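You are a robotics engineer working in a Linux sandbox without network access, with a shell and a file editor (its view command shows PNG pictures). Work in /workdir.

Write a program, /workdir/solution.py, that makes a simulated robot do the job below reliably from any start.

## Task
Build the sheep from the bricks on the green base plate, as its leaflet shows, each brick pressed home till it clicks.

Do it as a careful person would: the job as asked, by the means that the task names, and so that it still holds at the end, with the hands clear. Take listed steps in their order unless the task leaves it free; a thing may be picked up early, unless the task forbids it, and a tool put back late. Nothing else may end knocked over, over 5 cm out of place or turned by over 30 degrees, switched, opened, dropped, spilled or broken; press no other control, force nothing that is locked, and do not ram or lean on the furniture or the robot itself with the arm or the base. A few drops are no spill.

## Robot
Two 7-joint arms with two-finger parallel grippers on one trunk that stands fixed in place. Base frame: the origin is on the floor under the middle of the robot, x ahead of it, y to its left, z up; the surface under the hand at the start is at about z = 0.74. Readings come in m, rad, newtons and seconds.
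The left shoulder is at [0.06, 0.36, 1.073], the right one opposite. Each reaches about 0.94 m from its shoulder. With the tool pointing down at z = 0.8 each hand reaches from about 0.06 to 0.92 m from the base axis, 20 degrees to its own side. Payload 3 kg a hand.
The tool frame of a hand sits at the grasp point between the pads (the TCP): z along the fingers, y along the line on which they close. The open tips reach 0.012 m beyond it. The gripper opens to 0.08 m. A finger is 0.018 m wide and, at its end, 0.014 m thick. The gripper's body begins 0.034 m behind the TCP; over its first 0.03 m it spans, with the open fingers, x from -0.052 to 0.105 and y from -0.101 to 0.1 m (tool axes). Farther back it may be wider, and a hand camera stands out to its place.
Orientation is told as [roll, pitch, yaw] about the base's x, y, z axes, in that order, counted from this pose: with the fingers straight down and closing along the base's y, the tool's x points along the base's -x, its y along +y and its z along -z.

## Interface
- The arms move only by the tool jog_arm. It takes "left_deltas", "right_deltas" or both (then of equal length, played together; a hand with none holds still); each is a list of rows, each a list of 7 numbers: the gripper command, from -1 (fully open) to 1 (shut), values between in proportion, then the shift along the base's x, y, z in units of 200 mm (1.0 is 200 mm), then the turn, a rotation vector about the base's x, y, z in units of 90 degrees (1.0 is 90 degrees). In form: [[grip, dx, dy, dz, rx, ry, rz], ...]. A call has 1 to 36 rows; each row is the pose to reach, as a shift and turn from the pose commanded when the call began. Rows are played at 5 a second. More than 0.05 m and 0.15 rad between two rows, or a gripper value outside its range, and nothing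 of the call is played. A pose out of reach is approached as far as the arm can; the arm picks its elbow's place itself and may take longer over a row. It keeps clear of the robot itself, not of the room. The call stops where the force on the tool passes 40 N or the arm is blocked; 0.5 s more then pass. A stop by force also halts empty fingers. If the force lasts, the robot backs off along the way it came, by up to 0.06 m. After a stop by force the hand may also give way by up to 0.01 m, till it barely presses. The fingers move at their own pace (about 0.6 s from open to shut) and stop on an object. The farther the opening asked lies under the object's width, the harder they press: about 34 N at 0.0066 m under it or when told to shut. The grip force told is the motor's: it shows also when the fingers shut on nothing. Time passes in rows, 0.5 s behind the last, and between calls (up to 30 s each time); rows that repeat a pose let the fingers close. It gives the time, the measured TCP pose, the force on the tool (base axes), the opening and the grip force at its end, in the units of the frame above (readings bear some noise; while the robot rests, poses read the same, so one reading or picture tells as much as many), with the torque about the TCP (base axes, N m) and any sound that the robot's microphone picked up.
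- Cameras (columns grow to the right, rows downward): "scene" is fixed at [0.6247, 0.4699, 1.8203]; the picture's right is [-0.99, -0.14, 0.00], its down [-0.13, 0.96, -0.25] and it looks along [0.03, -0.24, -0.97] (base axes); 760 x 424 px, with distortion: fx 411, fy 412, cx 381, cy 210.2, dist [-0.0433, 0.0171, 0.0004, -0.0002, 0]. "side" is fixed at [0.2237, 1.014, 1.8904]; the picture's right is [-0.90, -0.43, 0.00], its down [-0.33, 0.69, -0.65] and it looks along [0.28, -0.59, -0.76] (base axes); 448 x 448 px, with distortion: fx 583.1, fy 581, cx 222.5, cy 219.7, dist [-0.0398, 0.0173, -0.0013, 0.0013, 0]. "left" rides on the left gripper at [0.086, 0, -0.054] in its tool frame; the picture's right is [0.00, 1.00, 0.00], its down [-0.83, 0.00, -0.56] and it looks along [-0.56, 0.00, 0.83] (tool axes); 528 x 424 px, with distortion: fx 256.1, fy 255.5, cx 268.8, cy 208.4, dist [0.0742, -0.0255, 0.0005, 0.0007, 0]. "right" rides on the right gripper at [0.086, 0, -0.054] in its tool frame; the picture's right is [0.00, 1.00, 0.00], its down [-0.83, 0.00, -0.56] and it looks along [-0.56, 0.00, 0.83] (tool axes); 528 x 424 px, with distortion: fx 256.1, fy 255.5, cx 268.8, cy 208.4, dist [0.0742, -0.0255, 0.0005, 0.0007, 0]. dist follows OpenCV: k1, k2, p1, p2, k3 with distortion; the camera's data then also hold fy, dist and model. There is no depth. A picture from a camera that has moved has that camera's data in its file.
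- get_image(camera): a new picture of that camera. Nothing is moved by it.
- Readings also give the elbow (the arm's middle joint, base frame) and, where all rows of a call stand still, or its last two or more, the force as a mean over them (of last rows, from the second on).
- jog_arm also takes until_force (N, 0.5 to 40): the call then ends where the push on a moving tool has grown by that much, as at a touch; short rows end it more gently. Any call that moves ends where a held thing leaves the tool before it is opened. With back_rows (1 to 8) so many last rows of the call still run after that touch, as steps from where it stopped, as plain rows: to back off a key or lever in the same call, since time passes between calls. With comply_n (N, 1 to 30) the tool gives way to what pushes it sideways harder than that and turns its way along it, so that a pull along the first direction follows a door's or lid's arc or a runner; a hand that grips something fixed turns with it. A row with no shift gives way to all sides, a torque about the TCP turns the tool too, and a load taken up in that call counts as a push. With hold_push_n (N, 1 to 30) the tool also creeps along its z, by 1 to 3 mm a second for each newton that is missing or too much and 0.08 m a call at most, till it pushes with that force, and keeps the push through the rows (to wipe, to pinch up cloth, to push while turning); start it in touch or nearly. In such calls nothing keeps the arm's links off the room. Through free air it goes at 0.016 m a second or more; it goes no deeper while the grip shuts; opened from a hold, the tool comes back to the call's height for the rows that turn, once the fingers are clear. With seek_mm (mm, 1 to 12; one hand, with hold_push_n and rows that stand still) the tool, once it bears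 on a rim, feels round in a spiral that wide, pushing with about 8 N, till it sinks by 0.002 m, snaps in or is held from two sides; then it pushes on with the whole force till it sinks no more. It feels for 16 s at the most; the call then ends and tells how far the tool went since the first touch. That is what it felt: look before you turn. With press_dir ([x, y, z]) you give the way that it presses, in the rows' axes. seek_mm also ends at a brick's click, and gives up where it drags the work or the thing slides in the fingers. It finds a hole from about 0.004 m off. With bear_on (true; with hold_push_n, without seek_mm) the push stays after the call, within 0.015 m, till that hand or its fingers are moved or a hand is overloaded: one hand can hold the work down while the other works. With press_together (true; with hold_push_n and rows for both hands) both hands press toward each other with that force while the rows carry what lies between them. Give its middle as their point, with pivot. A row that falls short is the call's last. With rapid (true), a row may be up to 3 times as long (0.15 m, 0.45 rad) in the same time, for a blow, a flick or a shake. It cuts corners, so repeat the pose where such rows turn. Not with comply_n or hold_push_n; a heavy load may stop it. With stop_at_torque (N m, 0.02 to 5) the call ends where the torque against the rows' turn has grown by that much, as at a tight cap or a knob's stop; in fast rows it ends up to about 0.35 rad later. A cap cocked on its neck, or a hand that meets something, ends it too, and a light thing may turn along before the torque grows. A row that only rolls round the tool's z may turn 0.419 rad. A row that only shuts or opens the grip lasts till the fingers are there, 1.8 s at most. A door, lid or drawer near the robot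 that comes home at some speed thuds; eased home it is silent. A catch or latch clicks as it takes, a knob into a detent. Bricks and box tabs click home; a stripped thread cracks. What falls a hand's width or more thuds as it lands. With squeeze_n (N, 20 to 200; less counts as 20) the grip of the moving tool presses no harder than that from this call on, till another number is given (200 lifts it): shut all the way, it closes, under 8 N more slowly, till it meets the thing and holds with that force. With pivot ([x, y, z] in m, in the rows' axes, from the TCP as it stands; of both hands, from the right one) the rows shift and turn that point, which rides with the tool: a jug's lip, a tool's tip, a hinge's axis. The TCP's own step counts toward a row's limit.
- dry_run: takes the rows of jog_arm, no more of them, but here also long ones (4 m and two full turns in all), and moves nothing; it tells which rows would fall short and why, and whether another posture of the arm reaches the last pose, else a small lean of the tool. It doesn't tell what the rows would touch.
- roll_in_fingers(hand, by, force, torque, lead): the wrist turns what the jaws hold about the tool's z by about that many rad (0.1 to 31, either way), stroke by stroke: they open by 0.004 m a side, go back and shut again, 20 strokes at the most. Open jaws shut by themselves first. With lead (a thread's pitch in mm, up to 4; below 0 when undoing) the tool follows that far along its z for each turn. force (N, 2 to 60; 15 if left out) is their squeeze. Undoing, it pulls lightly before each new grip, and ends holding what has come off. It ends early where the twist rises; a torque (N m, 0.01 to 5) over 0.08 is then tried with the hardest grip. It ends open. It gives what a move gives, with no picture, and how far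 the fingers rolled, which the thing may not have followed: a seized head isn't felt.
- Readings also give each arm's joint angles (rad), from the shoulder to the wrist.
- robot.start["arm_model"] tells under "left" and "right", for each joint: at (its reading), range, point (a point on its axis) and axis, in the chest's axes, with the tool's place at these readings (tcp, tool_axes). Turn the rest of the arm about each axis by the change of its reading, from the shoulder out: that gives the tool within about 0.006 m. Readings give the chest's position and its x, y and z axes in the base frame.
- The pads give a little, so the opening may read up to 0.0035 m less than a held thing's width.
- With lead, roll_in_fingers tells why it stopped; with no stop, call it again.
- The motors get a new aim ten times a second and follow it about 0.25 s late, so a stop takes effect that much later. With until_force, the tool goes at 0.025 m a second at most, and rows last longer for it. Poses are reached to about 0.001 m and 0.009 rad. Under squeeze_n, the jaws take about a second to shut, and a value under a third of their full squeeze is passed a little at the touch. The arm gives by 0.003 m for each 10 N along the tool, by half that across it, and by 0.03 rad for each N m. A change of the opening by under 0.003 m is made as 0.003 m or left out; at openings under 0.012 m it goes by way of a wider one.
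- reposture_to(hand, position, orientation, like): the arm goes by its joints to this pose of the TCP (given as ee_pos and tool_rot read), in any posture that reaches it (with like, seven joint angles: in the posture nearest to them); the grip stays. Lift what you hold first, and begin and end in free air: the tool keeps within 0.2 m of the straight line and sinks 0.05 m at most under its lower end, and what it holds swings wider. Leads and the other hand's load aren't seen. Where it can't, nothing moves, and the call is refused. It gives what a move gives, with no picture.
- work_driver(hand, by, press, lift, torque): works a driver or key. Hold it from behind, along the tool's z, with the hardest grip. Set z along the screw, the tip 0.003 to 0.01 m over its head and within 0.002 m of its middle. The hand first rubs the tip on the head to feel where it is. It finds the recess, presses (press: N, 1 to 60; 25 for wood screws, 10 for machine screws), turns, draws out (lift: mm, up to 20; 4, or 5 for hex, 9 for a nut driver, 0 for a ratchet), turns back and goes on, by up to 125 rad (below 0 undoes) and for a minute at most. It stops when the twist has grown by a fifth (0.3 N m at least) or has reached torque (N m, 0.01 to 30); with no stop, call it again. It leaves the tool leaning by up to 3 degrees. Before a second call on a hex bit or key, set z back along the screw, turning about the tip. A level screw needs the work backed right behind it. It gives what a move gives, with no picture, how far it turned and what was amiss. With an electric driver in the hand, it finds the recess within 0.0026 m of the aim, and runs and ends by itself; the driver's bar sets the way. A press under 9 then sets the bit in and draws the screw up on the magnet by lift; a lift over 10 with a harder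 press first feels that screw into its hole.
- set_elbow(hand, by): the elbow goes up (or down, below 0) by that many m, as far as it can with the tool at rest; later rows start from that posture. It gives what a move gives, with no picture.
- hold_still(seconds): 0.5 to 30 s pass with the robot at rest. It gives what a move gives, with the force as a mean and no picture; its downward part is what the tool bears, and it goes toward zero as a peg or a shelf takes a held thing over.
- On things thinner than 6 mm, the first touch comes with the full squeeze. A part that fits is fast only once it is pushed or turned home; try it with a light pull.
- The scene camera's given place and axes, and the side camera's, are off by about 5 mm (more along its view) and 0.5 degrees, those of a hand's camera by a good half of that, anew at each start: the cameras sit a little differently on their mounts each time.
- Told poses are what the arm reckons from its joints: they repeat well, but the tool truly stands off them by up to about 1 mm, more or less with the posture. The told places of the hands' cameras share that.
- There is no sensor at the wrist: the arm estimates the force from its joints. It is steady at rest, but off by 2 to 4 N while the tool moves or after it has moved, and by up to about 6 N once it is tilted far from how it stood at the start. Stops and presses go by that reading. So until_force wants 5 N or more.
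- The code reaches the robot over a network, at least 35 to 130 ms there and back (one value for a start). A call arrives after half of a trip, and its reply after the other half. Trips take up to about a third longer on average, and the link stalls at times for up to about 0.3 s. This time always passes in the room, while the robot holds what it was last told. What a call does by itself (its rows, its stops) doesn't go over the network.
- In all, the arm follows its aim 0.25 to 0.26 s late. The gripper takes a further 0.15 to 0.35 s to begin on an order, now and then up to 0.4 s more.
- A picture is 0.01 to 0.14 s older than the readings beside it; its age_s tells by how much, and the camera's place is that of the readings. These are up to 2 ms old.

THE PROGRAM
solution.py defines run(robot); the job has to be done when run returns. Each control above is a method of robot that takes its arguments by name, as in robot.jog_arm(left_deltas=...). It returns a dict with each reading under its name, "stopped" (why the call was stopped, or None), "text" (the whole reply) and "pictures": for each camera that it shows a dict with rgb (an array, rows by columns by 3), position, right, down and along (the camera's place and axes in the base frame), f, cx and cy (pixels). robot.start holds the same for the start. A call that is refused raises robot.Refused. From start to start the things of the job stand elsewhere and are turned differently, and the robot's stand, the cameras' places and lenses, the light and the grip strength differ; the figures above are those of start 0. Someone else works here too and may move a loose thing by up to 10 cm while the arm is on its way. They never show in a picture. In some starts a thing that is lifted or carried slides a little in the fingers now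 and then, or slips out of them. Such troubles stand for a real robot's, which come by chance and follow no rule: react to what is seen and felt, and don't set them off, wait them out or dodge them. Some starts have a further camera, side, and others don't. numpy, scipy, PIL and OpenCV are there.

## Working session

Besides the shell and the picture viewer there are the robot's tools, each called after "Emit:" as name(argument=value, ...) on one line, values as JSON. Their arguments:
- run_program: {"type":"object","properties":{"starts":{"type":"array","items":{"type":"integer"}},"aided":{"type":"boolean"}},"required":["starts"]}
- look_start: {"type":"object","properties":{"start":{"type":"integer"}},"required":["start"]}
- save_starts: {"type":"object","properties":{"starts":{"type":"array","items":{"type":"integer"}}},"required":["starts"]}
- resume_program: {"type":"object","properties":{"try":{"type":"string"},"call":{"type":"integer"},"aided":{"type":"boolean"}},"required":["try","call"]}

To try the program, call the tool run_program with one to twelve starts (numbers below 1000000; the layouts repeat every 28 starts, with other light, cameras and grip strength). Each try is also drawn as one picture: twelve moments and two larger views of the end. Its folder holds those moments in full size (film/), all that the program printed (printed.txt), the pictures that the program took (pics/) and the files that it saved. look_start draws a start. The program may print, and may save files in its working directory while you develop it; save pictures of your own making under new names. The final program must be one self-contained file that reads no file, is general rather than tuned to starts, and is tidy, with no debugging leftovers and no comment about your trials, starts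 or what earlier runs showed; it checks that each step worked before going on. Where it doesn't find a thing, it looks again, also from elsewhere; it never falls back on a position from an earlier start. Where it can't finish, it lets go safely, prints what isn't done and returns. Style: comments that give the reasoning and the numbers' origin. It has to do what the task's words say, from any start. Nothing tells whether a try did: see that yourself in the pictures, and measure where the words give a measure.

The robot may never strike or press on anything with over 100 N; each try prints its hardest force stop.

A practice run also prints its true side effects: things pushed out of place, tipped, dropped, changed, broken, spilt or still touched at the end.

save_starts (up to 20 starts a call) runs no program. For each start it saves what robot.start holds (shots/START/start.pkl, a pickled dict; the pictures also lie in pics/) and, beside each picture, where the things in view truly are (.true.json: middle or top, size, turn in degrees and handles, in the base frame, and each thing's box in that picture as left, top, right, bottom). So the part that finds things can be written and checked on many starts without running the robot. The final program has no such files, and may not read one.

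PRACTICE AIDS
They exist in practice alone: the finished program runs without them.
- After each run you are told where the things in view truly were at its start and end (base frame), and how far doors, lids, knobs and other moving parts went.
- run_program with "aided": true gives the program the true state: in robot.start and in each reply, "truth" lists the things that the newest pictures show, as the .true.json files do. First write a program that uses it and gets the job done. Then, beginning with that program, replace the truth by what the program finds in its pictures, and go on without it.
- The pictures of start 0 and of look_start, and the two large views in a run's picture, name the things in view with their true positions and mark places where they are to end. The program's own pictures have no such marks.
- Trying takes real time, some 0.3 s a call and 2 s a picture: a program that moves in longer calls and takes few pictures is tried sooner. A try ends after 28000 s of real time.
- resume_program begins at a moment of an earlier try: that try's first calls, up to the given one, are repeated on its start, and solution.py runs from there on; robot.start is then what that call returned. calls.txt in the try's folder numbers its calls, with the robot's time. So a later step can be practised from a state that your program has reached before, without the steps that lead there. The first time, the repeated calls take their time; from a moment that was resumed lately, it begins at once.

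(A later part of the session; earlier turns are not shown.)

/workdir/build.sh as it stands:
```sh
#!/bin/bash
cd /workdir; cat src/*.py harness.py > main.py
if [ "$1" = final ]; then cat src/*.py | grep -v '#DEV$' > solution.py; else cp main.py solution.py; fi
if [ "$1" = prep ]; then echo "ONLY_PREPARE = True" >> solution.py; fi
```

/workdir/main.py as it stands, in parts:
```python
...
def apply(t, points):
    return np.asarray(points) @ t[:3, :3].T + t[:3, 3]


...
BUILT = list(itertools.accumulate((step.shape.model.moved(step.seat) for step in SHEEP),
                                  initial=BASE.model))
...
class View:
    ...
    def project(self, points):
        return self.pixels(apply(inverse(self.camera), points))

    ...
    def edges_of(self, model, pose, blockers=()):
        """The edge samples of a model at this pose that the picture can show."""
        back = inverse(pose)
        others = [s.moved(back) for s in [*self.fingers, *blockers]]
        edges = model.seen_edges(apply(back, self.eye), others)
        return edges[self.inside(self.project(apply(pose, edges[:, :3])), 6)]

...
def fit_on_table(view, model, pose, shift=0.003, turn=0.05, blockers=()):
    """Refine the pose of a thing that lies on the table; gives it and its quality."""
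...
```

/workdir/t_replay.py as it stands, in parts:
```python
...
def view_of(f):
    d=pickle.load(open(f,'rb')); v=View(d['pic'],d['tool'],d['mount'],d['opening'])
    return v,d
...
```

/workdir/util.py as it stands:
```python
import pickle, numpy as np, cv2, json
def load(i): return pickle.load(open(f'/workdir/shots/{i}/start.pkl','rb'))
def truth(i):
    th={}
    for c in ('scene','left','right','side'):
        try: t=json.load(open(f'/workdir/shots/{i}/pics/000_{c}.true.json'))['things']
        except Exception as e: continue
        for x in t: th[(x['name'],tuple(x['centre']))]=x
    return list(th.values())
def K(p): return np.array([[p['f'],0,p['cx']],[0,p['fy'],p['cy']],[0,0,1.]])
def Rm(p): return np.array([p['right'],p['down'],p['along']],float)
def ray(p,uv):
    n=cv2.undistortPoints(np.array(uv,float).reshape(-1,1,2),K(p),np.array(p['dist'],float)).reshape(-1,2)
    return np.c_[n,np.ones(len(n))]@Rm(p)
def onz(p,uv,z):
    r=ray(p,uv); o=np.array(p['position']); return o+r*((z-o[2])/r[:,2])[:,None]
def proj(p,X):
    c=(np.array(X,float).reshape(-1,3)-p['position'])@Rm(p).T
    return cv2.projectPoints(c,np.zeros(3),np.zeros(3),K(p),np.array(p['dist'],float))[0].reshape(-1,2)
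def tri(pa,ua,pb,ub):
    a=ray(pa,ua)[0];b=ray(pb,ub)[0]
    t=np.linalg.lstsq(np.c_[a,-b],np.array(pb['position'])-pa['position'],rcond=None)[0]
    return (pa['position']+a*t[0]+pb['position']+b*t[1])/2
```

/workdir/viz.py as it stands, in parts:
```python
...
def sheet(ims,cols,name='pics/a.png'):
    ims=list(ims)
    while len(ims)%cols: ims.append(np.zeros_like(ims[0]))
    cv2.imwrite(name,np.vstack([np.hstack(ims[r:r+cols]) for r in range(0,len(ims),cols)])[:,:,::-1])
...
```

```bash
cd /workdir && ls runs | tail -20 && ls runs/016_start3 | head -20 && grep -v ' table ' runs/016_start3/log.txt | cut -c1-210 | head -120
```

```text
011_start19
011_start22
011_start7
012_start7
013_start0
013_start2
014_start0
014_start2
015_start0
015_start4
015_start5
015_start6
016_start0
016_start10
016_start3
016_start4
016_start5
016_start6
016_start8
016_start9
calls.txt
film
film.png
joints.txt
log.txt
pics
printed.txt
solution.py
table.pkl
v001.pkl
v002.pkl
v003.pkl
v004.pkl
v005.pkl
v006.pkl
v007.pkl
v008.pkl
v009.pkl
v010.pkl
v011.pkl
[42 v17] levelled 0.57 0.01 0.15 0.44 | -1 2 2
[42 v17] ===== 0 black 2x2 brick
[42 v17] pick black slope left [ 0.664  0.156  0.758 -1.633  0.   ] opening 0.039
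[44 v18] hover 0.74 True
[49 v18] shut off [-0.   0.  -0.5 -0.2 -4. ] to home None F [-0.9  0.7  0.6] o 0.031 []
[50 v19] gripped 0.62 -0.28 0.06 -0.40 | 0 2 6
[50 v19] lay down [0.68 0.14]
[54 v20] held 0.52 -0.07 0.08 -0.02 | 1 1 -1 wide 0.51 0.29 0.12 -0.35 | 4 -18 -1
[56 v20] laid off [-0.  -0.   0.1 -0.3 -2.5] to home None F [-0.9  1.   2. ] o 0.031 []
[57 v20] pick black 2x2 brick left [ 0.665  0.225  0.758 -2.133  0.   ] opening 0.039
[60 v21] hover 0.7 True
[65 v21] shut off [ 0.1 -0.2 -0.1  2.   0. ] to home None F [-1.2 -0.9  1.1] o 0.031 []
[66 v22] gripped 0.5 -0.62 0.22 0.20 | -1 -0 -4
[70 v23] held 0.53 0.51 -0.03 -0.50 | -1 4 1 wide 0.53 0.69 -0.04 -0.62 | -1 5 3
[70 v23] sight 0.66 0.69 z 0.2 rel -0.50 0.23 17.98 | 2 3 1 TRUE [-0. -0. 18.] tilt 0
[74 v24] held 0.51 0.44 -0.03 -0.46 | -1 4 1 wide 0.51 0.64 -0.04 -0.58 | -2 5 3
[74 v24] sight 0.6 0.66 z 0.26 rel 0.97 -0.14 8.90 | 2 4 1 TRUE [ 1. -0.  9.] tilt 0
[76 v24] over 0,0 off [ 0.2  0.8  0.  -1.1 -0. ] to home [ 0.13  0.53  5.   -7.02 -0.  ] F [-2.4 -0.1  0.1] o 0.031 []
[77 v24] touch off [ 1.   0.3  2.3  0.9 -2. ] to home [ 0.73 -0.47  4.3   1.99 -2.  ] F [-1.3  0.9  4.8] o 0.031 []
[78 v24] press off [ 1.7 -0.2  5.3 -1.1 -2. ] to home [ 0.83 -0.47  4.3  -0.01 -2.  ] F [-2.3  0.6 10.1] o 0.031 []
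[79 v24] press off [ 2.5 -0.6  8.3 -1.1 -2. ] to home [ 0.83 -0.47  4.3  -0.01 -2.  ] F [-2.6 -0.2 16.9] o 0.031 []
[80 v24] press off [ 3.4 -0.9 11.3 -1.1 -2. ] to home [ 0.83 -0.47  4.3  -0.01 -2.  ] F [-1.8 -0.5 23.1] o 0.031 []
[81 v24] press off [ 3.6 -0.9 12.2 -1.1 -2. ] to home [ 0.83 -0.47  4.2  -0.01 -2.  ] F [-2.3  0.1 24.8] o 0.031 []
[82 v24] eased off [ 0.1 -0.1 -0.3 -0.   2. ] to home [ 0.93 -0.57  4.2  -0.02 -0.  ] F [-1.1 -1.8  0.5] o 0.031 []
[84 v25] caught 0.6 0.28
[87 v26] held 0.53 0.60 -0.01 -0.59 | -0 5 1 wide 0.54 0.78 -0.03 -0.71 | -1 6 3
[87 v26] sight 0.58 0.63 z 0.25 rel -0.85 0.39 9.83 | 2 5 -0 TRUE [-1. -0. 10.] tilt 0
[89 v26] over 1,0 off [ 0.3  0.2 -0.1  6.5 -0. ] to home [ 0.13 -1.12  5.23  1.26 -0.  ] F [0.  0.  1.1] o 0.031 []
[90 v26] touch off [ 0.6 -0.   2.2 -1.3  2. ] to home [ 0.26 -0.23  4.33 -7.74  2.  ] F [-2.3  0.8  4.6] o 0.031 []
[91 v26] press off [ 1.9 -0.5  5.1 -1.3  2. ] to home [ 0.26 -0.23  4.23 -7.74  2.  ] F [-2.1  1.1 10.7] o 0.031 []
[92 v26] press off [ 3.  -1.   8.2 -1.3  2. ] to home [ 0.16 -0.23  4.33 -7.75  2.  ] F [ 0.4 -0.5 16.1] o 0.031 []
[93 v26] press off [ 3.9 -1.2 11.1 -1.3  4. ] to home [ 0.26 -0.23  4.23 -7.76  4.  ] F [-1.9  0.2 23.3] o 0.031 []
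[94 v26] press off [ 4.5 -1.3 12.2 -1.3  4. ] to home [ 0.16 -0.23  4.23 -7.78  4.  ] F [ 0.3  0.2 23.6] o 0.031 []
[95 v26] press off [ 4.7 -1.4 13.1  0.7  2. ] to home [ 0.16 -0.23  4.13 -5.76  2.  ] F [-0.4  0.5 25.9] o 0.031 []
[96 v26] eased off [ 0.  -0.1 -0.2 -2.  -2. ] to home [ 0.16 -0.33  4.23 -7.74 -0.  ] F [-1.5  1.1  0.5] o 0.031 []
[98 v27] caught 0.63 0.23
[101 v28] held 0.49 0.42 -0.01 -0.58 | -0 11 1 wide 0.5 0.77 0.01 -0.80 | -0 14 2
[101 v28] sight 0.56 0.66 z 0.33 rel 0.56 -0.43 9.43 | 1 10 2 TRUE [-0. -1. 10.] tilt 1
[103 v28] over -1,0 off [ 0.1  0.2  0.6  0.  -0. ] to home [-0.09  1.11  5.53 -5.75 -0.  ] F [ 0.7  1.3 -0.7] o 0.031 []
[104 v28] touch off [ 0.4  0.1  2.6  1.3 -2. ] to home [ 0.28 -0.09  4.03  1.26 -2.  ] F [-1.6  2.   7.2] o 0.031 []
[105 v28] press off [ 1.7 -0.3  5.6  1.3 -5. ] to home [ 0.28 -0.09  4.03  1.27 -5.  ] F [-1.8  2.7 12.9] o 0.031 []
[106 v28] press off [  3.   -0.8   8.6   3.4 -10. ] to home [  0.18   0.01   4.03   3.32 -10.  ] F [ 0.8  1.3 18.1] o 0.031 []
[107 v28] press off [  3.8  -1.   11.    1.4 -12. ] to home [  0.28   0.01   3.93   1.34 -12.  ] F [-1.3  2.3 25.1] o 0.031 []
[108 v28] eased off [ 0.   0.3 -0.2 -0.1  3. ] to home [ 0.28  0.31  4.03  1.27 -9.  ] F [-2.7  1.4 -1.7] o 0.031 []
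[110 v29] caught 0.62 0.22
[113 v30] held 0.51 0.62 0.00 -0.70 | -0 11 1 wide 0.52 0.87 0.01 -0.86 | -0 14 2
[113 v30] sight 0.64 0.66 z 0.16 rel -0.16 -0.01 8.62 | -2 10 1 TRUE [-0. -1.  9.] tilt 1
[115 v30] over 0,1 off [-0.1  0.  -0.1 -1.7 -5. ] to home [ 0.96 -0.62  5.12 -6.6  -2.  ] F [ 0.2  1.6 -0.5] o 0.031 []
[116 v30] touch off [ 0.2 -0.3  2.4  0.7 -1. ] to home [ 0.26 -0.39  4.52  2.41  4.  ] F [-1.6 -2.3  5.2] o 0.031 []
[117 v30] press off [ 1.4  0.2  5.4  0.7 -3. ] to home [ 0.26 -0.39  4.52  2.41  2.  ] F [-0.8 -1.  11.4] o 0.031 []
[118 v30] press off [ 2.5  0.3  8.3  0.7 -3. ] to home [ 0.26 -0.49  4.42  2.41  2.  ] F [-1.4  1.2 17.7] o 0.031 []
[119 v30] press off [ 3.6  0.1 11.   0.7 -7. ] to home [ 0.26 -0.49  4.42  2.41 -2.  ] F [-0.4  1.2 23.8] o 0.031 []
[120 v30] eased off [-0.2  0.2  0.5  0.   0. ] to home [ 0.06 -0.29  5.22  2.41 -2.  ] F [-1.3 -1.2  1. ] o 0.031 []
[122 v31] caught 0.62 0.24
[125 v32] held 0.5 0.54 0.02 -0.66 | -0 10 1 wide 0.52 0.83 0.04 -0.85 | -1 13 2
[125 v32] sight 0.59 0.64 z 0.25 rel -0.30 0.51 8.93 | 1 9 1 TRUE [-1.  0.  9.] tilt 0
[127 v32] over 0,-1 off [-0.5  0.   0.7  1.9  3. ] to home [-1.92 -0.43  5.33  2.55  3.  ] F [-0.2  0.5  0.3] o 0.031 []
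[128 v32] touch off [ 0.4  0.2  3.   5.5 -4. ] to home [ 0.88  0.14  4.33  3.58 -7.  ] F [-2.7  0.7  5.5] o 0.031 []
[129 v32] press off [ 1.7 -0.1  6.   6.5 -4. ] to home [ 0.88  0.14  4.33  4.61 -7.  ] F [-2.6  1.7 10.5] o 0.031 []
[130 v32] press off [ 3.  -0.7  8.9 -1.4 -5. ] to home [ 0.88  0.14  4.23 -3.37 -8.  ] F [ 1.3  0.6 15.6] o 0.031 []
[131 v32] press off [ 3.6 -1.  11.9 -1.4 -5. ] to home [ 0.88  0.14  4.23 -3.37 -8.  ] F [-1.3  1.5 22.9] o 0.031 []
[132 v32] press off [ 4.1 -1.3 12.9 -1.4 -5. ] to home [ 0.88  0.14  4.23 -3.37 -8.  ] F [-0.5 -0.2 24.4] o 0.031 []
[133 v32] eased off [-0.4  0.2  0.6 -0.1  4. ] to home [ 0.48  0.34  5.13 -3.47 -4.  ] F [0.2 1.  0.6] o 0.031 []
[135 v33] caught 0.47 0.28
[138 v34] held 0.52 0.57 -0.03 -0.67 | -0 11 1 wide 0.53 0.81 -0.02 -0.83 | 0 14 3
[138 v34] sight 0.56 0.66 z 0.38 rel -0.14 0.05 8.72 | 2 19 5 TRUE [-0. -1.  9.] tilt 1
[140 v34] over 2,0 off [-0.7 -0.   0.6 -0.8  1. ] to home [-0.1  -2.28  5.12 -0.95 -0.  ] F [-1.1  0.  -0.4] o 0.031 []
[141 v34] touch off [0.1 0.1 2.6 0.2 1. ] to home [ 0.77  0.11  4.02  1.05 -0.  ] F [-2.4  2.5  5. ] o 0.031 []
[142 v34] press off [ 1.1 -0.7  5.5  0.2  1. ] to home [ 0.67  0.11  3.92  1.05 -0.  ] F [-2.5  2.   9.9] o 0.031 []
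[143 v34] press off [ 2.2 -1.4  8.5 -0.8  1. ] to home [0.67 0.11 3.92 0.05 0.  ] F [-1.6 -0.8 15.4] o 0.031 []
[144 v34] press off [ 3.2 -1.6 11.5 -1.8  2. ] to home [ 0.67  0.01  3.92 -0.96  1.  ] F [-2.3  1.3 22.1] o 0.031 []
[145 v34] press off [ 3.7 -2.  12.5 -1.8  2. ] to home [ 0.67  0.01  3.92 -0.96  1.  ] F [-1.5 -0.1 23.6] o 0.031 []
[146 v34] press off [ 4.1 -1.9 13.5 -1.8  2. ] to home [ 0.67  0.11  3.92 -0.96  1.  ] F [-2.4  0.1 26. ] o 0.031 []
[147 v34] eased off [-0.1  0.6  0.5  1.  -1. ] to home [ 0.57  0.71  4.72  0.05 -0.  ] F [-0.9 -0.7 -1.5] o 0.031 []
[149 v35] caught 0.56 0.26
[152 v36] held 0.52 0.51 -0.01 -0.66 | -1 10 1 wide 0.53 0.75 -0.02 -0.81 | -1 13 3
[152 v36] sight 0.59 0.65 z 0.25 rel 0.01 0.08 9.21 | -0 10 -2 TRUE [-0.  0.  9.] tilt 1
[154 v36] over -2,0 off [ 0.2  0.   0.4 -0.5 -0. ] to home [ 0.21  1.59  5.31 -0.29 -0.  ] F [-0.3  1.2 -0.9] o 0.031 []
[155 v36] touch off [ 0.8 -0.1  2.8 -0.8 -4. ] to home [ 0.55 -0.1   4.41 -0.28 -4.  ] F [-0.4 -1.2  3.7] o 0.031 []
[156 v36] press off [ 1.6  0.2  5.8 -0.8 -5. ] to home [ 0.55 -0.    4.41 -0.28 -5.  ] F [-1.5  0.9 10.4] o 0.031 []
[157 v36] press off [ 2.6  0.   8.7  0.2 -9. ] to home [ 0.45 -0.    4.31  0.74 -9.  ] F [ 0.1  1.4 16.3] o 0.031 []
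[158 v36] press off [  3.5  -0.3  11.6  -0.7 -12. ] to home [  0.55  -0.     4.21  -0.22 -12.  ] F [-1.2  0.7 23.6] o 0.031 []
[159 v36] eased off [0.  0.4 0.5 2.  1. ] to home [  0.55   0.4    5.01   1.75 -11.  ] F [-0.9 -0.2 -0.5] o 0.031 []
[161 v37] caught 0.56 0.27
[164 v38] held 0.52 0.56 -0.02 -0.68 | -1 11 1 wide 0.53 0.81 -0.02 -0.84 | -1 13 3
[164 v38] sight 0.54 0.64 z 0.36 rel 0.31 0.33 8.61 | 0 8 -0 TRUE [-0.  0.  9.] tilt 0
[166 v38] over 1,1 off [-0.   0.4  0.8  3.6 -1. ] to home [ 1.09 -0.73  5.41  1.11 -4.  ] F [-1.1  0.7  0.1] o 0.031 []
[167 v38] touch off [ 0.2  0.5  2.8  4.7 -5. ] to home [ 0.22  0.1   4.01  1.11 -4.  ] F [-1.3  0.8  5. ] o 0.031 []
[168 v38] press off [ 1.3  0.2  5.8  4.7 -6. ] to home [ 0.42  0.1   4.01  1.12 -5.  ] F [-0.6  1.5 11.3] o 0.031 []
[169 v38] press off [ 2.  -0.2  8.8  4.7 -8. ] to home [ 0.42  0.1   4.01  1.12 -7.  ] F [-2.1  0.9 17.7] o 0.031 []
[170 v38] press off [ 3.1 -0.6 11.8  4.7 -8. ] to home [ 0.42  0.1   4.01  1.14 -7.  ] F [-0.9  1.1 23.6] o 0.031 []
[171 v38] press off [ 3.3 -0.7 12.8  4.7 -8. ] to home [ 0.42  0.1   4.01  1.14 -7.  ] F [-1.5  1.4 25.9] o 0.031 []
[172 v38] eased off [-0.4  0.3  0.6 -0.   4. ] to home [ 0.02  0.4   4.91  1.1  -3.  ] F [-0.8  2.2  0.3] o 0.031 []
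[174 v39] caught 0.55 0.24
[177 v40] held 0.5 0.47 0.00 -0.64 | -0 9 1 wide 0.51 0.73 0.01 -0.80 | 0 12 1
[177 v40] sight 0.59 0.65 z 0.26 rel 0.20 -0.53 9.06 | 0 6 1 TRUE [-0. -1.  9.] tilt 0
[179 v40] over -1,-1 off [ 0.  -0.1  0.7  4.6  0. ] to home [-0.78  0.32  4.96  1.21  3.  ] F [-1.1  1.7 -0.5] o 0.031 []
[180 v40] touch off [ 0.2 -0.1  2.8 -2.2 -5. ] to home [ 0.19 -0.02  4.16 -6.79 -5.  ] F [-0.2  0.1  3.4] o 0.031 []
[181 v40] press off [ 0.9 -0.1  5.8 -3.1 -7. ] to home [ 0.19 -0.02  4.16 -7.78 -7.  ] F [-1.1  1.6  9.7] o 0.031 []
[182 v40] press off [ 1.8 -0.3  8.8 -3.1 -9. ] to home [ 0.19 -0.02  4.16 -7.76 -9.  ] F [-2.   0.8 16.3] o 0.031 []
[183 v40] press off [  2.8  -0.4  11.8  -3.1 -11. ] to home [  0.19  -0.02   4.16  -7.73 -11.  ] F [-2.6  3.  22.9] o 0.031 []
[184 v40] press off [  3.4  -0.7  12.8  -3.1 -12. ] to home [  0.19   0.08   4.16  -7.7  -12.  ] F [-1.6  1.6 24.5] o 0.031 []
[185 v40] eased off [-0.4  0.1  0.6 -0.1  0. ] to home [ -0.21   0.18   5.06  -7.84 -12.  ] F [ 0.9  1.4 -0.4] o 0.031 []
[187 v41] caught 0.53 0.27
[190 v42] held 0.51 0.46 -0.01 -0.63 | -0 10 1 wide 0.52 0.78 -0.02 -0.83 | 0 13 2
[190 v42] sight 0.61 0.66 z 0.23 rel 0.75 -0.28 8.91 | 1 8 1 TRUE [-0. -1.  9.] tilt 0
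[192 v42] over 1,-1 off [0.4 0.1 0.8 0.5 1. ] to home [-0.83 -1.63  5.11  1.59  7.  ] F [-0.1  0.5  1. ] o 0.031 []
[193 v42] touch off [ 0.3 -0.2  3.1  0.1 -3. ] to home [-0.1  -0.26  4.31 -0.42 -4.  ] F [-0.7  2.2  3.1] o 0.031 []
[194 v42] press off [ 1.3 -0.7  6.  -1.9 -5. ] to home [-0.1  -0.16  4.21 -2.39 -6.  ] F [-0.7  0.7  8.2] o 0.031 []
[195 v42] press off [ 2.3 -1.   9.  -1.8 -5. ] to home [-0.1  -0.16  4.21 -2.38 -6.  ] F [ 0.2  0.7 14.5] o 0.031 []
[196 v42] press off [ 3.1 -1.3 12.   0.1 -4. ] to home [-0.1  -0.16  4.21 -0.39 -5.  ] F [-0.2  2.9 21.1] o 0.031 []
[197 v42] press off [ 3.7 -1.9 13.9  0.2 -6. ] to home [-0.1  -0.06  4.21 -0.36 -7.  ] F [-0.2  1.6 25.1] o 0.031 []
[198 v42] eased off [-0.9  0.7  0.4 -0.1  4. ] to home [-1.    0.64  4.91 -0.45 -3.  ] F [ 1.   2.  -1.6] o 0.031 []
[200 v43] caught 0.64 0.17
[203 v44] held 0.51 0.53 0.00 -0.69 | -0 9 1 wide 0.52 0.80 0.01 -0.85 | -0 12 2
[203 v44] sight 0.64 0.64 z 0.07 rel -0.10 0.27 9.40 | -4 13 -0 TRUE [-0.  0.  9.] tilt 1
[205 v44] over -1,1 off [-0.3  0.5  0.5  0.8 -2. ] to home [ 0.75  0.95  5.5   0.84 -5.  ] F [-1.   0.6 -1.9] o 0.031 []
[206 v44] touch off [ 0.5 -0.1  2.8  0.7 -4. ] to home [ 0.82 -0.62  4.3  -0.16 -2.  ] F [-2.   2.7  6.1] o 0.031 []
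[207 v44] press off [ 1.5 -0.7  5.8 -0.3 -7. ] to home [ 0.72 -0.52  4.3  -1.15 -5.  ] F [0.1 0.6 9.3] o 0.031 []
[208 v44] press off [ 2.2 -1.   8.8 -0.3 -7. ] to home [ 0.82 -0.52  4.3  -1.15 -5.  ] F [-2.7  1.8 16.2] o 0.031 []
```

```bash
cd /workdir && grep -v ' table ' runs/016_start3/log.txt | cut -c1-170 | sed -n 121,175p | grep -v ' held '; grep -n -B3 -A1 SNAG runs/016_start3/log.txt | cut -c1-250 | tail -32
```

```text
[209 v44] press off [ 3.3 -1.5 11.6 -0.3 -7. ] to home [ 0.82 -0.52  4.3  -1.15 -5.  ] F [ 0.6  0.1 21.2] o 0.031 []
[210 v44] press off [ 3.3 -1.5 12.5 -0.3 -7. ] to home [ 0.82 -0.52  4.2  -1.15 -5.  ] F [-0.6  0.4 24.1] o 0.031 []
[211 v44] eased off [ 0.  -0.  -0.2  0.   0. ] to home [ 0.82 -0.52  4.3  -1.15 -5.  ] F [-0.1  0.6  0.9] o 0.031 []
[213 v45] caught 0.56 0.26
[213 v45] SNAG the black 2x2 brick won't go onto its studs
[219 v47] lay down [0.44 0.12]
[223 v48] laid off [-0.2  0.4  0.3  2.7 -4.4] to home None F [-0.5  1.4  0.3] o 0.031 []
[224 v48] ===== 0 black 2x2 brick
[224 v48] pick black 2x2 brick left [ 0.44   0.12   0.758 -0.366 -0.   ] opening 0.039
[227 v49] hover 0.7 True
[232 v49] shut off [-0.1  0.6  0.4  4.4  4. ] to home None F [0.1 0.7 0.7] o 0.031 []
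[233 v50] gripped 0.53 -1.19 0.04 -0.50 | -2 -2 12
[238 v51] sight 0.64 0.69 z 0.29 rel -0.44 -0.45 19.10 | -0 1 0 TRUE [-0. -1. 19.] tilt 0
[242 v52] sight 0.45 0.65 z 0.58 rel 0.13 0.12 10.09 | 2 10 1 TRUE [-0.  0. 10.] tilt 0
[244 v52] over 0,0 off [ 0.   0.4  0.5 -2.1  3. ] to home [ 0.33  0.25  5.1  -0.18  7.  ] F [-0.8 -0.2 -0.8] o 0.031 []
[245 v52] touch off [ 0.4  0.4  1.2 -4.3 -3. ] to home [ 0.33  0.05  2.7  -2.17 -6.  ] F [ 0.5 -0.5  2.8] o 0.031 []
[246 v52] press off [ 0.9  0.1  4.  -4.3 -2. ] to home [ 0.23 -0.05  2.5  -2.16 -5.  ] F [-0.4  0.1  8.4] o 0.031 []
[247 v52] reply None click
[247 v52] press off [ 1.6 -0.4  4.5 -4.3 -2. ] to home [ 0.23 -0.25 -0.   -2.16 -5.  ] F [-0.2  1.5  8.9] o 0.031 ['click']
[248 v52] eased off [-0.9 -0.1  0.2  2.   1. ] to home [-0.67 -0.35  0.5  -0.17 -4.  ] F [-0.1 -0.5 -1.4] o 0.031 ['click']
[251 v53] confirm 0.57 down 0.39 up 0.2 TRUE [-0. -0.  0.] tilt 0
[251 v53] ===== 1 black 2x2 brick
[251 v53] pick black 2x2 brick left [ 0.365  0.308  0.758 -1.883  0.   ] opening 0.039
[254 v54] hover 0.75 True
[259 v54] shut off [ 0.   0.4  0.1  1.5 -4. ] to home None F [-2.1  0.3 -0.3] o 0.031 ['click']
[260 v55] gripped 0.64 -0.09 0.22 -0.20 | -3 2 -6
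[264 v56] sight 0.65 0.68 z 0.21 rel -0.64 -0.51 36.67 | 2 12 1 TRUE [-1. -1. 37.] tilt 0
[268 v57] sight 0.45 0.66 z 0.43 rel 0.16 -0.90 9.44 | 3 12 2 TRUE [-0. -2. 10.] tilt 0
[270 v57] over 0,0 off [-0.   0.   0.4  0.6  0. ] to home [ 0.16 -0.23  4.94 -6.27  0.  ] F [-1.1 -0.6  1.4] o 0.031 ['click']
[271 v57] touch off [-0.1  0.3  1.6  2.4  0. ] to home [-0.04  0.27  3.14  1.74  0.  ] F [-0.9  0.5  4.5] o 0.031 []
[272 v57] press off [ 0.6 -0.3  4.4  2.4 -1. ] to home [-0.14  0.27  2.94  1.74 -1.  ] F [-0.2  1.1 10.3] o 0.031 []
[273 v57] press off [ 1.2 -1.   6.7  3.4 -2. ] to home [-0.14  0.27  2.24  2.76 -2.  ] F [-0.7 -0.5 13.8] o 0.031 []
[274 v57] reply None click
[274 v57] press off [ 1.8 -1.4  7.1  2.4 -2. ] to home [-0.34  0.27 -0.36  1.75 -2.  ] F [ 0.5  0.8 14.3] o 0.031 ['click']
[275 v57] eased off [-0.6  0.7 -0.1  1.   2. ] to home [-0.94  0.97 -0.16  2.73  0.  ] F [ 0.3  3.1 -0.9] o 0.031 ['click']
[278 v58] confirm 0.56 down 0.34 up 0.2 TRUE [-1.  1.  0.] tilt 0
[278 v58] ===== 2 white 2x6 plate
[278 v58] pick white 2x6 plate left [ 0.65   0.331  0.753 -1.406 -0.   ] opening 0.039
[280 v59] hover 0.69 True
[285 v59] shut off [ 0.1  0.5  0.5  1.5 -0. ] to home None F [-1.   1.4  1.1] o 0.0307 ['click']
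[286 v60] gripped 0.54 -0.26 0.07 -0.30 | 0 0 -3
[289 v61] sight 0.55 0.65 z 0.42 rel -1.24 -0.32 19.17 | 1 6 -2 TRUE [-1.  0. 19.] tilt 0
[293 v62] sight 0.6 0.67 z 0.26 rel 0.22 0.24 8.87 | 1 6 8 TRUE [0. 0. 8.] tilt 0
[295 v62] over 0,0 off [ 0.3 -0.   0.6 -0.6 -0. ] to home [ 0.34 -0.01  5.67 -2.39 -0.  ] F [ 0.   3.  -0.6] o 0.0307 ['click']
[296 v62] touch off [ 0.3  0.4  2.5 -3.  -0. ] to home [ 0.04  0.39  3.87 -2.39 -0.  ] F [0.5 2.  5.8] o 0.0307 []
[297 v62] press off [ 1.   0.1  5.5 -3.  -0. ] to home [ 0.04  0.29  3.87 -2.39 -0.  ] F [-0.2  1.8 11.9] o 0.0307 []
[298 v62] press off [ 1.8  0.1  8.2 -3.   0. ] to home [-0.06  0.29  3.57 -2.39  0.  ] F [-1.1  4.3 18.2] o 0.0307 []
[299 v62] press off [ 3.  -0.6  8.7 -2.9 -4. ] to home [ 0.04  0.19  1.07 -2.35 -4.  ] F [-2.8  2.7 19.7] o 0.0307 []
140-[210 v44] press off [ 3.3 -1.5 12.5 -0.3 -7. ] to home [ 0.82 -0.52  4.2  -1.15 -5.  ] F [-0.6  0.4 24.1] o 0.031 []
141-[211 v44] eased off [ 0.  -0.  -0.2  0.   0. ] to home [ 0.82 -0.52  4.3  -1.15 -5.  ] F [-0.1  0.6  0.9] o 0.031 []
142-[213 v45] caught 0.56 0.26
143:[213 v45] SNAG the black 2x2 brick won't go onto its studs
144-[217 v46] table 14 far 0 doubt 0 plate [0.563 0.164] 
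--
250-[374 v76] pick white slope left [ 0.504  0.399  0.758 -3.025  0.   ] opening 0.039
251-[379 v77] table 10 far 1 doubt 0 plate [0.562 0.165] 
252-[379 v77] hover 0.42 False
253:[379 v77] SNAG the white slope isn't where it was
254-[386 v78] table 10 far 1 doubt 0 plate [0.562 0.165] 
--
291-[442 v89] confirm 0.51 down 0.72 up 0.55 TRUE [0. 0. 0.] tilt 0
292-[442 v89] ===== 7 white 2x2 brick
293-[442 v89] pick white 2x2 brick right [ 0.883 -0.045  0.761 -2.706  0.785] opening 0.039
294:[448 v89] SNAG the right arm stopped: right hand out of reach, approached as far as the arm can
295-[453 v90] table 8 far 1 doubt 0 plate [0.561 0.164] 
296-[458 v91] table 8 far 1 doubt 0 plate [0.561 0.164] 
297-[458 v91] ===== 7 white 2x2 brick
298-[458 v91] pick white 2x2 brick right [ 0.883 -0.045  0.761 -2.706  0.785] opening 0.039
299:[459 v91] SNAG the right arm stopped: right hand out of reach, approached as far as the arm can
300-[463 v92] table 8 far 1 doubt 0 plate [0.56  0.163] 
301-[465 v93] table 8 far 1 doubt 0 plate [0.56  0.163] 
302-[465 v93] ===== 7 white 2x2 brick
303-[465 v93] pick white 2x2 brick right [ 0.883 -0.045  0.761 -2.706  0.785] opening 0.039
304:[466 v93] SNAG the right arm stopped: right hand out of reach, approached as far as the arm can
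305-[470 v94] table 8 far 1 doubt 0 plate [0.56  0.163] 
306-[472 v95] table 8 far 1 doubt 0 plate [0.56  0.163] 
307-[472 v95] ===== 7 white 2x2 brick
308-[472 v95] pick white 2x2 brick right [ 0.883 -0.045  0.761 -2.706  0.785] opening 0.039
309:[473 v95] SNAG the right arm stopped: right hand out of reach, approached as far as the arm can
310-[479 v95] END 7 real 966 cpu 51
```

```bash
cd /workdir && cat > t_press.py <<'EOF'
import sys,re,glob,numpy as np
rows=[]
for run in sys.argv[1:]:
  for f in sorted(glob.glob(f'runs/{run}_start*/log.txt')):
    name=None;cur=None
    for l in open(f):
        if '=====' in l: name=l.split('=====')[1].strip()
        m=re.search(r'over (-?\d),(-?\d).*to home \[([^\]]*)\]',l)
        if m: cur=dict(f=f[5:-8],name=name,off=(int(m[1]),int(m[2])),over=np.array(m[3].split(),float))
        m=re.search(r'touch .*to home \[([^\]]*)\] F \[([^\]]*)\]',l)
        if m and cur: cur['touch']=np.array(m[1].split(),float); cur['F']=float(m[2].split()[2])
        m=re.search(r'eased .*to home \[([^\]]*)\].*(\[.*\])$',l)
        if m and cur and 'touch' in cur:
            cur['end']=np.array(m[1].split(),float); cur['ok']='click' in m[2]; rows.append(cur); cur=None
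first=[r for r in rows if r['off']==(0,0)]
print(len(rows),len(first),sum(r['ok'] for r in first))
e=np.array([np.hypot(*r['touch'][:2]) for r in first]); o=np.array([np.hypot(*r['over'][:2]) for r in first]); ok=np.array([r['ok'] for r in first])
print('touch err pct',np.percentile(e,[25,50,75,90,100]).round(2),'over',np.percentile(o,[25,50,75,90,100]).round(2))
for lo,hi in((0,.3),(.3,.5),(.5,.7),(.7,.9),(.9,3)):
    s=(e>=lo)&(e<hi); print(lo,hi,s.sum(),ok[s].sum())
for r in rows:
    if (not r['ok'] or r['off']!=(0,0)) and not (r['f']=='016_start3' and r['name'].startswith('0')): print(r['f'],r['name'],r['off'],'over',r['over'][:2],'touch',r['touch'][:4],r['F'],'end',r['end'][2],r['ok'])
print('ok touch h',np.percentile([r['touch'][2] for r in rows if r['ok']],[0,10,50,90,100]),'bad',np.percentile([r['touch'][2] for r in rows if not r['ok']],[0,10,50,90,100]))
print('ok end h',np.percentile([r['end'][2] for r in rows if r['ok']],[0,10,50,90,100]))
EOF
python t_press.py 016
```

```text
133 110 98
touch err pct [0.29 0.47 0.65 0.86 1.3 ] over [0.28 0.47 0.65 0.81 1.23]
0 0.3 33 31
0.3 0.5 26 25
0.5 0.7 29 26
0.7 0.9 14 11
0.9 3 8 5
016_start0 8 white 2x4 plate (0, 0) over [ 0.59 -0.24] touch [ 0.29 -0.44  4.66 -3.71] 6.1 end 3.96 False
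016_start0 8 white 2x4 plate (1, 0) over [-0.7  -0.55] touch [-0.24 -0.09  3.7   5.07] 3.8 end 0.7 True
016_start4 2 white 2x6 plate (0, 0) over [-0.14 -0.14] touch [ 0.26 -0.14  4.75  3.13] 4.6 end 5.45 False
016_start4 2 white 2x6 plate (1, 0) over [-0.82 -1.17] touch [ 1.34 -0.98  4.85  1.59] 0.4 end 5.35 False
016_start4 2 white 2x6 plate (-1, 0) over [0.44 1.04] touch [ 0.79 -0.95  4.11  0.03] 3.5 end 1.11 True
016_start4 8 white 2x4 plate (0, 0) over [ 0.61 -0.24] touch [ 0.61 -0.34  4.76 -2.65] 4.6 end 4.46 False
016_start4 8 white 2x4 plate (1, 0) over [-0.1 -0.9] touch [ 0.26 -0.11  5.16  3.89] 4.6 end 4.96 False
016_start4 8 white 2x4 plate (-1, 0) over [0.15 1.51] touch [ 0.08 -0.27  3.87  1.56] 4.0 end 0.77 True
016_start4 9 red 2x2 plate (0, 0) over [-0.04  0.47] touch [ 0.26 -1.03  4.01  2.18] 4.0 end 3.81 False
016_start4 9 red 2x2 plate (1, 0) over [-0.37 -1.14] touch [ 0.39 -0.36  3.4  -1.95] -0.8 end -0.2 True
016_start5 13 white 1x2 brick (0, 0) over [-0.35  0.41] touch [0.95 0.31 4.07 5.69] 6.7 end 4.17 False
016_start5 13 white 1x2 brick (1, 0) over [ 0.15 -1.3 ] touch [ 0.31 -0.44  2.63  4.18] 2.6 end -0.17 True
016_start6 13 white 1x2 brick (0, 0) over [-0.65  0.01] touch [0.75 0.41 3.17 6.11] 2.3 end 2.07 False
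016_start8 1 black 2x2 brick (0, 0) over [-0.01  0.17] touch [ 0.09  0.17  3.62 -1.22] 8.2 end 3.32 False
016_start8 1 black 2x2 brick (1, 0) over [ 0.86 -0.47] touch [-0.03  0.49  2.45 -1.94] 3.2 end -0.65 True
016_start8 2 white 2x6 plate (0, 0) over [0.44 1.02] touch [ 1.04 -0.08  4.55  2.49] 9.9 end 4.25 False
016_start8 2 white 2x6 plate (1, 0) over [ 0.92 -0.02] touch [0.73 0.04 4.82 9.12] 8.2 end 4.42 False
016_start8 2 white 2x6 plate (-1, 0) over [-0.94 -0.02] touch [ 0.55  0.22  4.2  -1.85] 7.1 end 0.4 True
016_start8 5 white slope (0, 0) over [ 0.35 -0.54] touch [ 0.45 -0.14  4.67  1.15] 11.1 end 4.47 False
016_start8 5 white slope (1, 0) over [ 1.29 -0.65] touch [ 0.8  -0.11  5.38 -2.85] 9.4 end 4.38 False
016_start8 5 white slope (-1, 0) over [-1.31 -0.28] touch [-0.32 -0.43  3.76  1.25] 9.5 end 0.96 True
016_start8 9 red 2x2 plate (0, 0) over [-0.79 -0.04] touch [ 0.81 -0.04  6.15 -1.85] 12.7 end 4.25 False
016_start8 9 red 2x2 plate (1, 0) over [ 1.   -0.48] touch [0.21 0.36 3.33 1.9 ] 7.1 end 0.13 True
016_start8 11 black 1x4 plate (0, 0) over [ 0.73 -0.16] touch [ 0.63 -0.06  3.56 -5.4 ] 6.7 end 2.76 False
ok touch h [2.45  2.908 3.4   4.    4.9  ] bad [3.17  3.815 4.33  5.005 6.15 ]
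ok end h [-0.65  -0.2    0.27   0.886  1.44 ]
```

```bash
cd /workdir && for s in 4 5 8 6 0 9 10; do echo "-- $s"; grep -E 'SNAG|SLIP|END' runs/016_start$s/log.txt | cut -c1-190; done; grep -A12 '===== 14' runs/016_start8/log.txt | head -24 | cut -c1-170
```

```text
-- 4
[266 v57] SNAG the left arm stopped: stopped in row 3 (left hand): the held thing left the tool; the commanded pose is now the measured one
[269 v58] SLIP ('white', '2x2 brick') [0.7048 0.2142 0.7932] [0.705, 0.214, 0.752] tilt 0 in plate frame [-0.2589  0.1113  0.012 ]
[436 v89] SNAG the left arm stopped: stopped in row 9 (left hand): the held thing left the tool; the commanded pose is now the measured one
[439 v90] SLIP ('black', '1x4 plate') [0.5783 0.2029 0.8671] [0.594, 0.261, 0.745] tilt 0 in plate frame [-0.2509 -0.0065  0.005 ]
[447 v93] SNAG the black 1x4 plate isn't where it was
[616 v130] SNAG the base plate isn't where it was
[641 v137] SNAG the base plate isn't where it was
[670 v144] SNAG the base plate isn't where it was
[696 v151] SNAG the base plate isn't where it was
[704 v152] END 14 real 1409 cpu 81
-- 5
[470 v97] SNAG there is no way to get there
[478 v99] SNAG there is no way to get there
[483 v101] SNAG there is no way to get there
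[488 v103] SNAG there is no way to get there
[489 v103] END 14 real 1017 cpu 52
-- 8
[80 v25] SNAG the base plate isn't where it was
[135 v38] SNAG the base plate isn't where it was
[250 v59] SNAG the white 2x4 brick isn't where it was
[619 v128] SNAG the jaws missed the yellow round brick
[639 v133] SNAG the base plate isn't where it was
[666 v140] SNAG the base plate isn't where it was
[690 v147] SNAG the base plate isn't where it was
[699 v148] END 14 real 1377 cpu 74
-- 6
[167 v41] SNAG the jaws missed the white 2x4 brick
[429 v93] SNAG the black slope doesn't sit right in the fingers
[451 v99] SNAG the black slope doesn't sit right in the fingers
[568 v121] END 15 real 1119 cpu 63
-- 0
[493 v100] END 15 real 1051 cpu 57
-- 9
[71 v24] SNAG the base plate isn't where it was
[664 v155] END 15 real 1366 cpu 73
-- 10
[456 v96] END 15 real 926 cpu 53
[609 v126] ===== 14 yellow round brick
[609 v126] pick yellow round brick left [ 0.835  0.259  0.761  0.638 -0.314] opening 0.039
[612 v127] table 1 far 0 doubt 0 plate [0.643 0.347] 
[612 v127] hover 0.55 True
[617 v127] shut off [ 1.3 -0.7 -0.5  0.9  0.3] to home None F [-0.7 -2.   5.1] o 0.0314 ['click', 'click']
[618 v128] gripped 0.33 -1.56 -0.48 -0.02 | 47 -1 124
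[619 v128] SNAG the jaws missed the yellow round brick
[624 v129] table 1 far 1 doubt 0 plate [0.643 0.347] 
[627 v130] table 1 far 1 doubt 0 plate [0.643 0.347] 
[627 v130] ===== 14 yellow round brick
[627 v130] pick yellow round brick left [ 0.837  0.259  0.761  0.59  -0.314] opening 0.039
[629 v131] table 1 far 0 doubt 0 plate [0.643 0.347] 
[629 v131] hover 0.54 True
[634 v131] shut off [ 1.5 -0.2 -0.5 -3.5 -3.7] to home None F [-1.6 -2.6  3.6] o 0.0314 ['click', 'click']
[635 v132] gripped 0.36 -2.86 -0.20 1.18 | -1 9 -9
[639 v133] held 0.49 2.75 -0.09 -1.46 | 1 -7 -7 wide 0.52 3.26 -0.15 -1.88 | 3 -5 -1
[639 v133] SNAG the base plate isn't where it was
[642 v134] table 0 far 0 doubt 0 plate [0.643 0.347] 
[645 v135] table 0 far 0 doubt 0 plate [0.643 0.347] 
[648 v136] table 0 far 0 doubt 0 plate [0.643 0.347] 
[648 v136] lay down [0.6  0.24]
[651 v137] held 0.29 -0.09 -0.00 0.16 | 0 -8 8 wide 0.47 3.61 0.24 -2.05 | -1 1 19
--
[654 v137] ===== 14 yellow round brick
```

```bash
cd /workdir && cat viz.py | head -50; cat t_replay.py | head -30; grep -A9 '===== 14' runs/016_start0/log.txt | cut -c1-170;  grep -A9 '===== 14' runs/016_start4/log.txt | head -10| cut -c1-170
```

```text
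import numpy as np, cv2
import main as M
def overlay(view,items,pad=14,sc=4,size=None):
    P=[view.project(M.apply(p,view.edges_of(m,p)[:,:3])) for m,p in items]
    a=np.vstack(P); lo=np.maximum(a.min(0).astype(int)-pad,0); hi=np.minimum(a.max(0).astype(int)+pad,view.size)
    im=view.image[lo[1]:hi[1],lo[0]:hi[0]]
    if size: sc=size/max(im.shape[:2])
    im=cv2.resize((255*np.clip(im/255,0,1)**0.65).astype(np.uint8),None,fx=sc,fy=sc,interpolation=cv2.INTER_CUBIC)
    for k,p in enumerate(P):
        for u,v in ((p-lo+0.5)*sc-0.5): cv2.circle(im,(int(u*16),int(v*16)),12,[(255,0,0),(255,255,0),(0,255,255)][k%3],-1,cv2.LINE_AA,4)
    im=im[::-1,::-1]
    if size: o=np.zeros((size+2,size+2,3),np.uint8); o[:im.shape[0],:im.shape[1]]=im; im=o
    return np.ascontiguousarray(im)
def sheet(ims,cols,name='pics/a.png'):
    ims=list(ims)
    while len(ims)%cols: ims.append(np.zeros_like(ims[0]))
    cv2.imwrite(name,np.vstack([np.hstack(ims[r:r+cols]) for r in range(0,len(ims),cols)])[:,:,::-1])
NAMES={'two-by-two brick':'2x2 brick','two-by-three brick':'2x3 brick','two-by-four brick':'2x4 brick','one-by-two brick':'1x2 brick','two-by-two sloped brick':'slope','round brick':'round brick','two-by-two building plate':'2x2 plate','two-by-four building plate':'2x4 plate','two-by-six building plate':'2x6 plate','one-by-four building plate':'1x4 plate','base plate':'10x6 base plate'}
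def kind(n):
    c,r=n.split(' ',1); return (c,NAMES.get(r))
def tool_of(r,h):
    from scipy.spatial.transform import Rotation as Rot
    t=np.eye(4); t[:3,:3]=Rot.from_euler('xyz',r[h+'_tool_rot']).as_matrix()@np.diag([-1.,1,-1]); t[:3,3]=r[h+'_ee_pos']; return t
from main import *
import util,sys,glob,main
from viz import sheet
def view_of(f):
    d=pickle.load(open(f,'rb')); v=View(d['pic'],d['tool'],d['mount'],d['opening'])
    return v,d
def first_view(f):
    v,d=view_of(f); return View(d['pic'],d['tool'],fit_mount(v,d['opening'])[0],d['opening'])
def draw(t):
    h=(t.heights-TABLE); im=np.dstack([np.clip(h/0.3*255,0,255),(h>0)*90,t.clear*90]).astype(np.uint8); im=cv2.resize(im,None,fx=2,fy=2,interpolation=cv2.INTER_NEAREST)
    for s in t.obstacles().solids: cv2.polylines(im,[cv2.convexHull(np.int32((s.corners[:,:2]-MAP_CORNER)/CELL*2)[:,::-1].copy())],True,(255,255,255))
    return im[::-1,::-1][:,:700]
if __name__=='__main__':
  ims=[]
  for run in sys.argv[1:]:
    t=Table(); fs=sorted(glob.glob(f'runs/{run}/v*.pkl'))[:8]; T=util.truth(int(run.split('start')[1])%28)
    for k,f in enumerate(fs): t.absorb(first_view(f) if k==0 else view_of(f)[0])
    for b in t.bricks:
        x=min(T,key=lambda x:np.linalg.norm(x['centre'][:2]-b.place[:2])); d=np.linalg.norm(x['centre'][:2]-b.place[:2])
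        if d>0.004 or kind_of(x["name"])!=b.kind or b.ring<0.8: print(run,b.kind,b.place[:2].round(2),'q %.2f s %.2f'%(b.quality,b.score),round(b.distance,2),round(d,3),getattr(b,'ring',''))
    print(run,len(t.bricks)); ims.append(draw(t))
  sheet(ims,2)
[461 v95] ===== 14 yellow round brick
[461 v95] pick yellow round brick left [ 0.547 -0.132  0.761 -0.961 -0.314] opening 0.039
[464 v96] table 1 far 0 doubt 0 plate [0.67  0.305] 
[464 v96] hover 0.72 True
[469 v96] shut off [-0.9 -1.1 -0.4 -2.3  0.3] to home None F [ 1.4 -0.5 -0.3] o 0.0313 ['click']
[470 v97] gripped 0.55 -0.57 0.26 0.93 | 0 -0 12
[475 v98] held 0.66 0.79 -0.19 -0.68 | 0 -4 -17 wide 0.66 0.92 -0.19 -0.79 | 0 -5 -17
[475 v98] sight 0.52 0.55 z 0.32 rel 1.38 0.00 132.25 | 9 -4 14 TRUE [  1.  -1. 133.] tilt 0
[480 v99] held 0.63 1.23 -0.22 -0.94 | 0 3 -21 wide 0.64 1.38 -0.23 -1.07 | 0 3 -20
[480 v99] sight 0.51 0.62 z 0.31 rel -0.07 -2.87 9.51 | -0 2 19 TRUE [ 1. -3.  9.] tilt 0
[582 v124] ===== 14 yellow round brick
[582 v124] pick yellow round brick right [ 0.727 -0.186  0.758 -0.423  0.   ] opening 0.039
[587 v125] table 1 far 0 doubt 0 plate [0.483 0.039] 
[587 v125] hover 0.61 True
[592 v125] shut off [-0.4 -0.5 -0.1  2.6 -4. ] to home None F [-0.3 -1.3 -0.9] o 0.0312 []
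[593 v126] gripped 0.45 -1.50 -0.06 -0.40 | 0 2 6
[593 v126] lay down [ 0.66 -0.12]
[596 v127] held 0.58 0.32 0.00 -0.34 | -0 9 -4 wide 0.58 0.42 0.00 -0.42 | -1 11 -4
[598 v127] laid off [ 0.3 -0.5  0.7 -0.2 -1. ] to home None F [-0.2 -1.   0.9] o 0.0312 []
[599 v127] pick yellow round brick left [ 0.66  -0.12   0.761 -2.015 -0.314] opening 0.039
```

```bash
cd /workdir && ./build.sh && cat > t_y.py <<'EOF'
from t_replay import *
ims=[]
for f in sys.argv[1:]:
    v,d=view_of(f'runs/{f}.pkl'); im=np.clip(v.image,0,255).astype(np.uint8).copy()
    if d['plate'] is not None:
        e=v.edges_of(BUILT[d['built']],d['plate'])
        for u,w in v.project(apply(d['plate'],e[:,:3])): im[int(w),int(u)]=(255,0,0)
        print(f,len(e),fit_on_table(v,BUILT[d['built']],d['plate'],0.006,0.05)[1])
    ims.append(np.ascontiguousarray(im[::-1,::-1]))
sheet(ims,2)
EOF
python t_y.py 016_start8/v133 016_start4/v130 016_start0/v098 016_start0/v099
```

```text
016_start8/v133 3305 0.34428051728361414
016_start4/v130 3299 0.362650620506069
016_start0/v098 3318 0.5160155938720433
016_start0/v099 1446 0.4166496774171118
```

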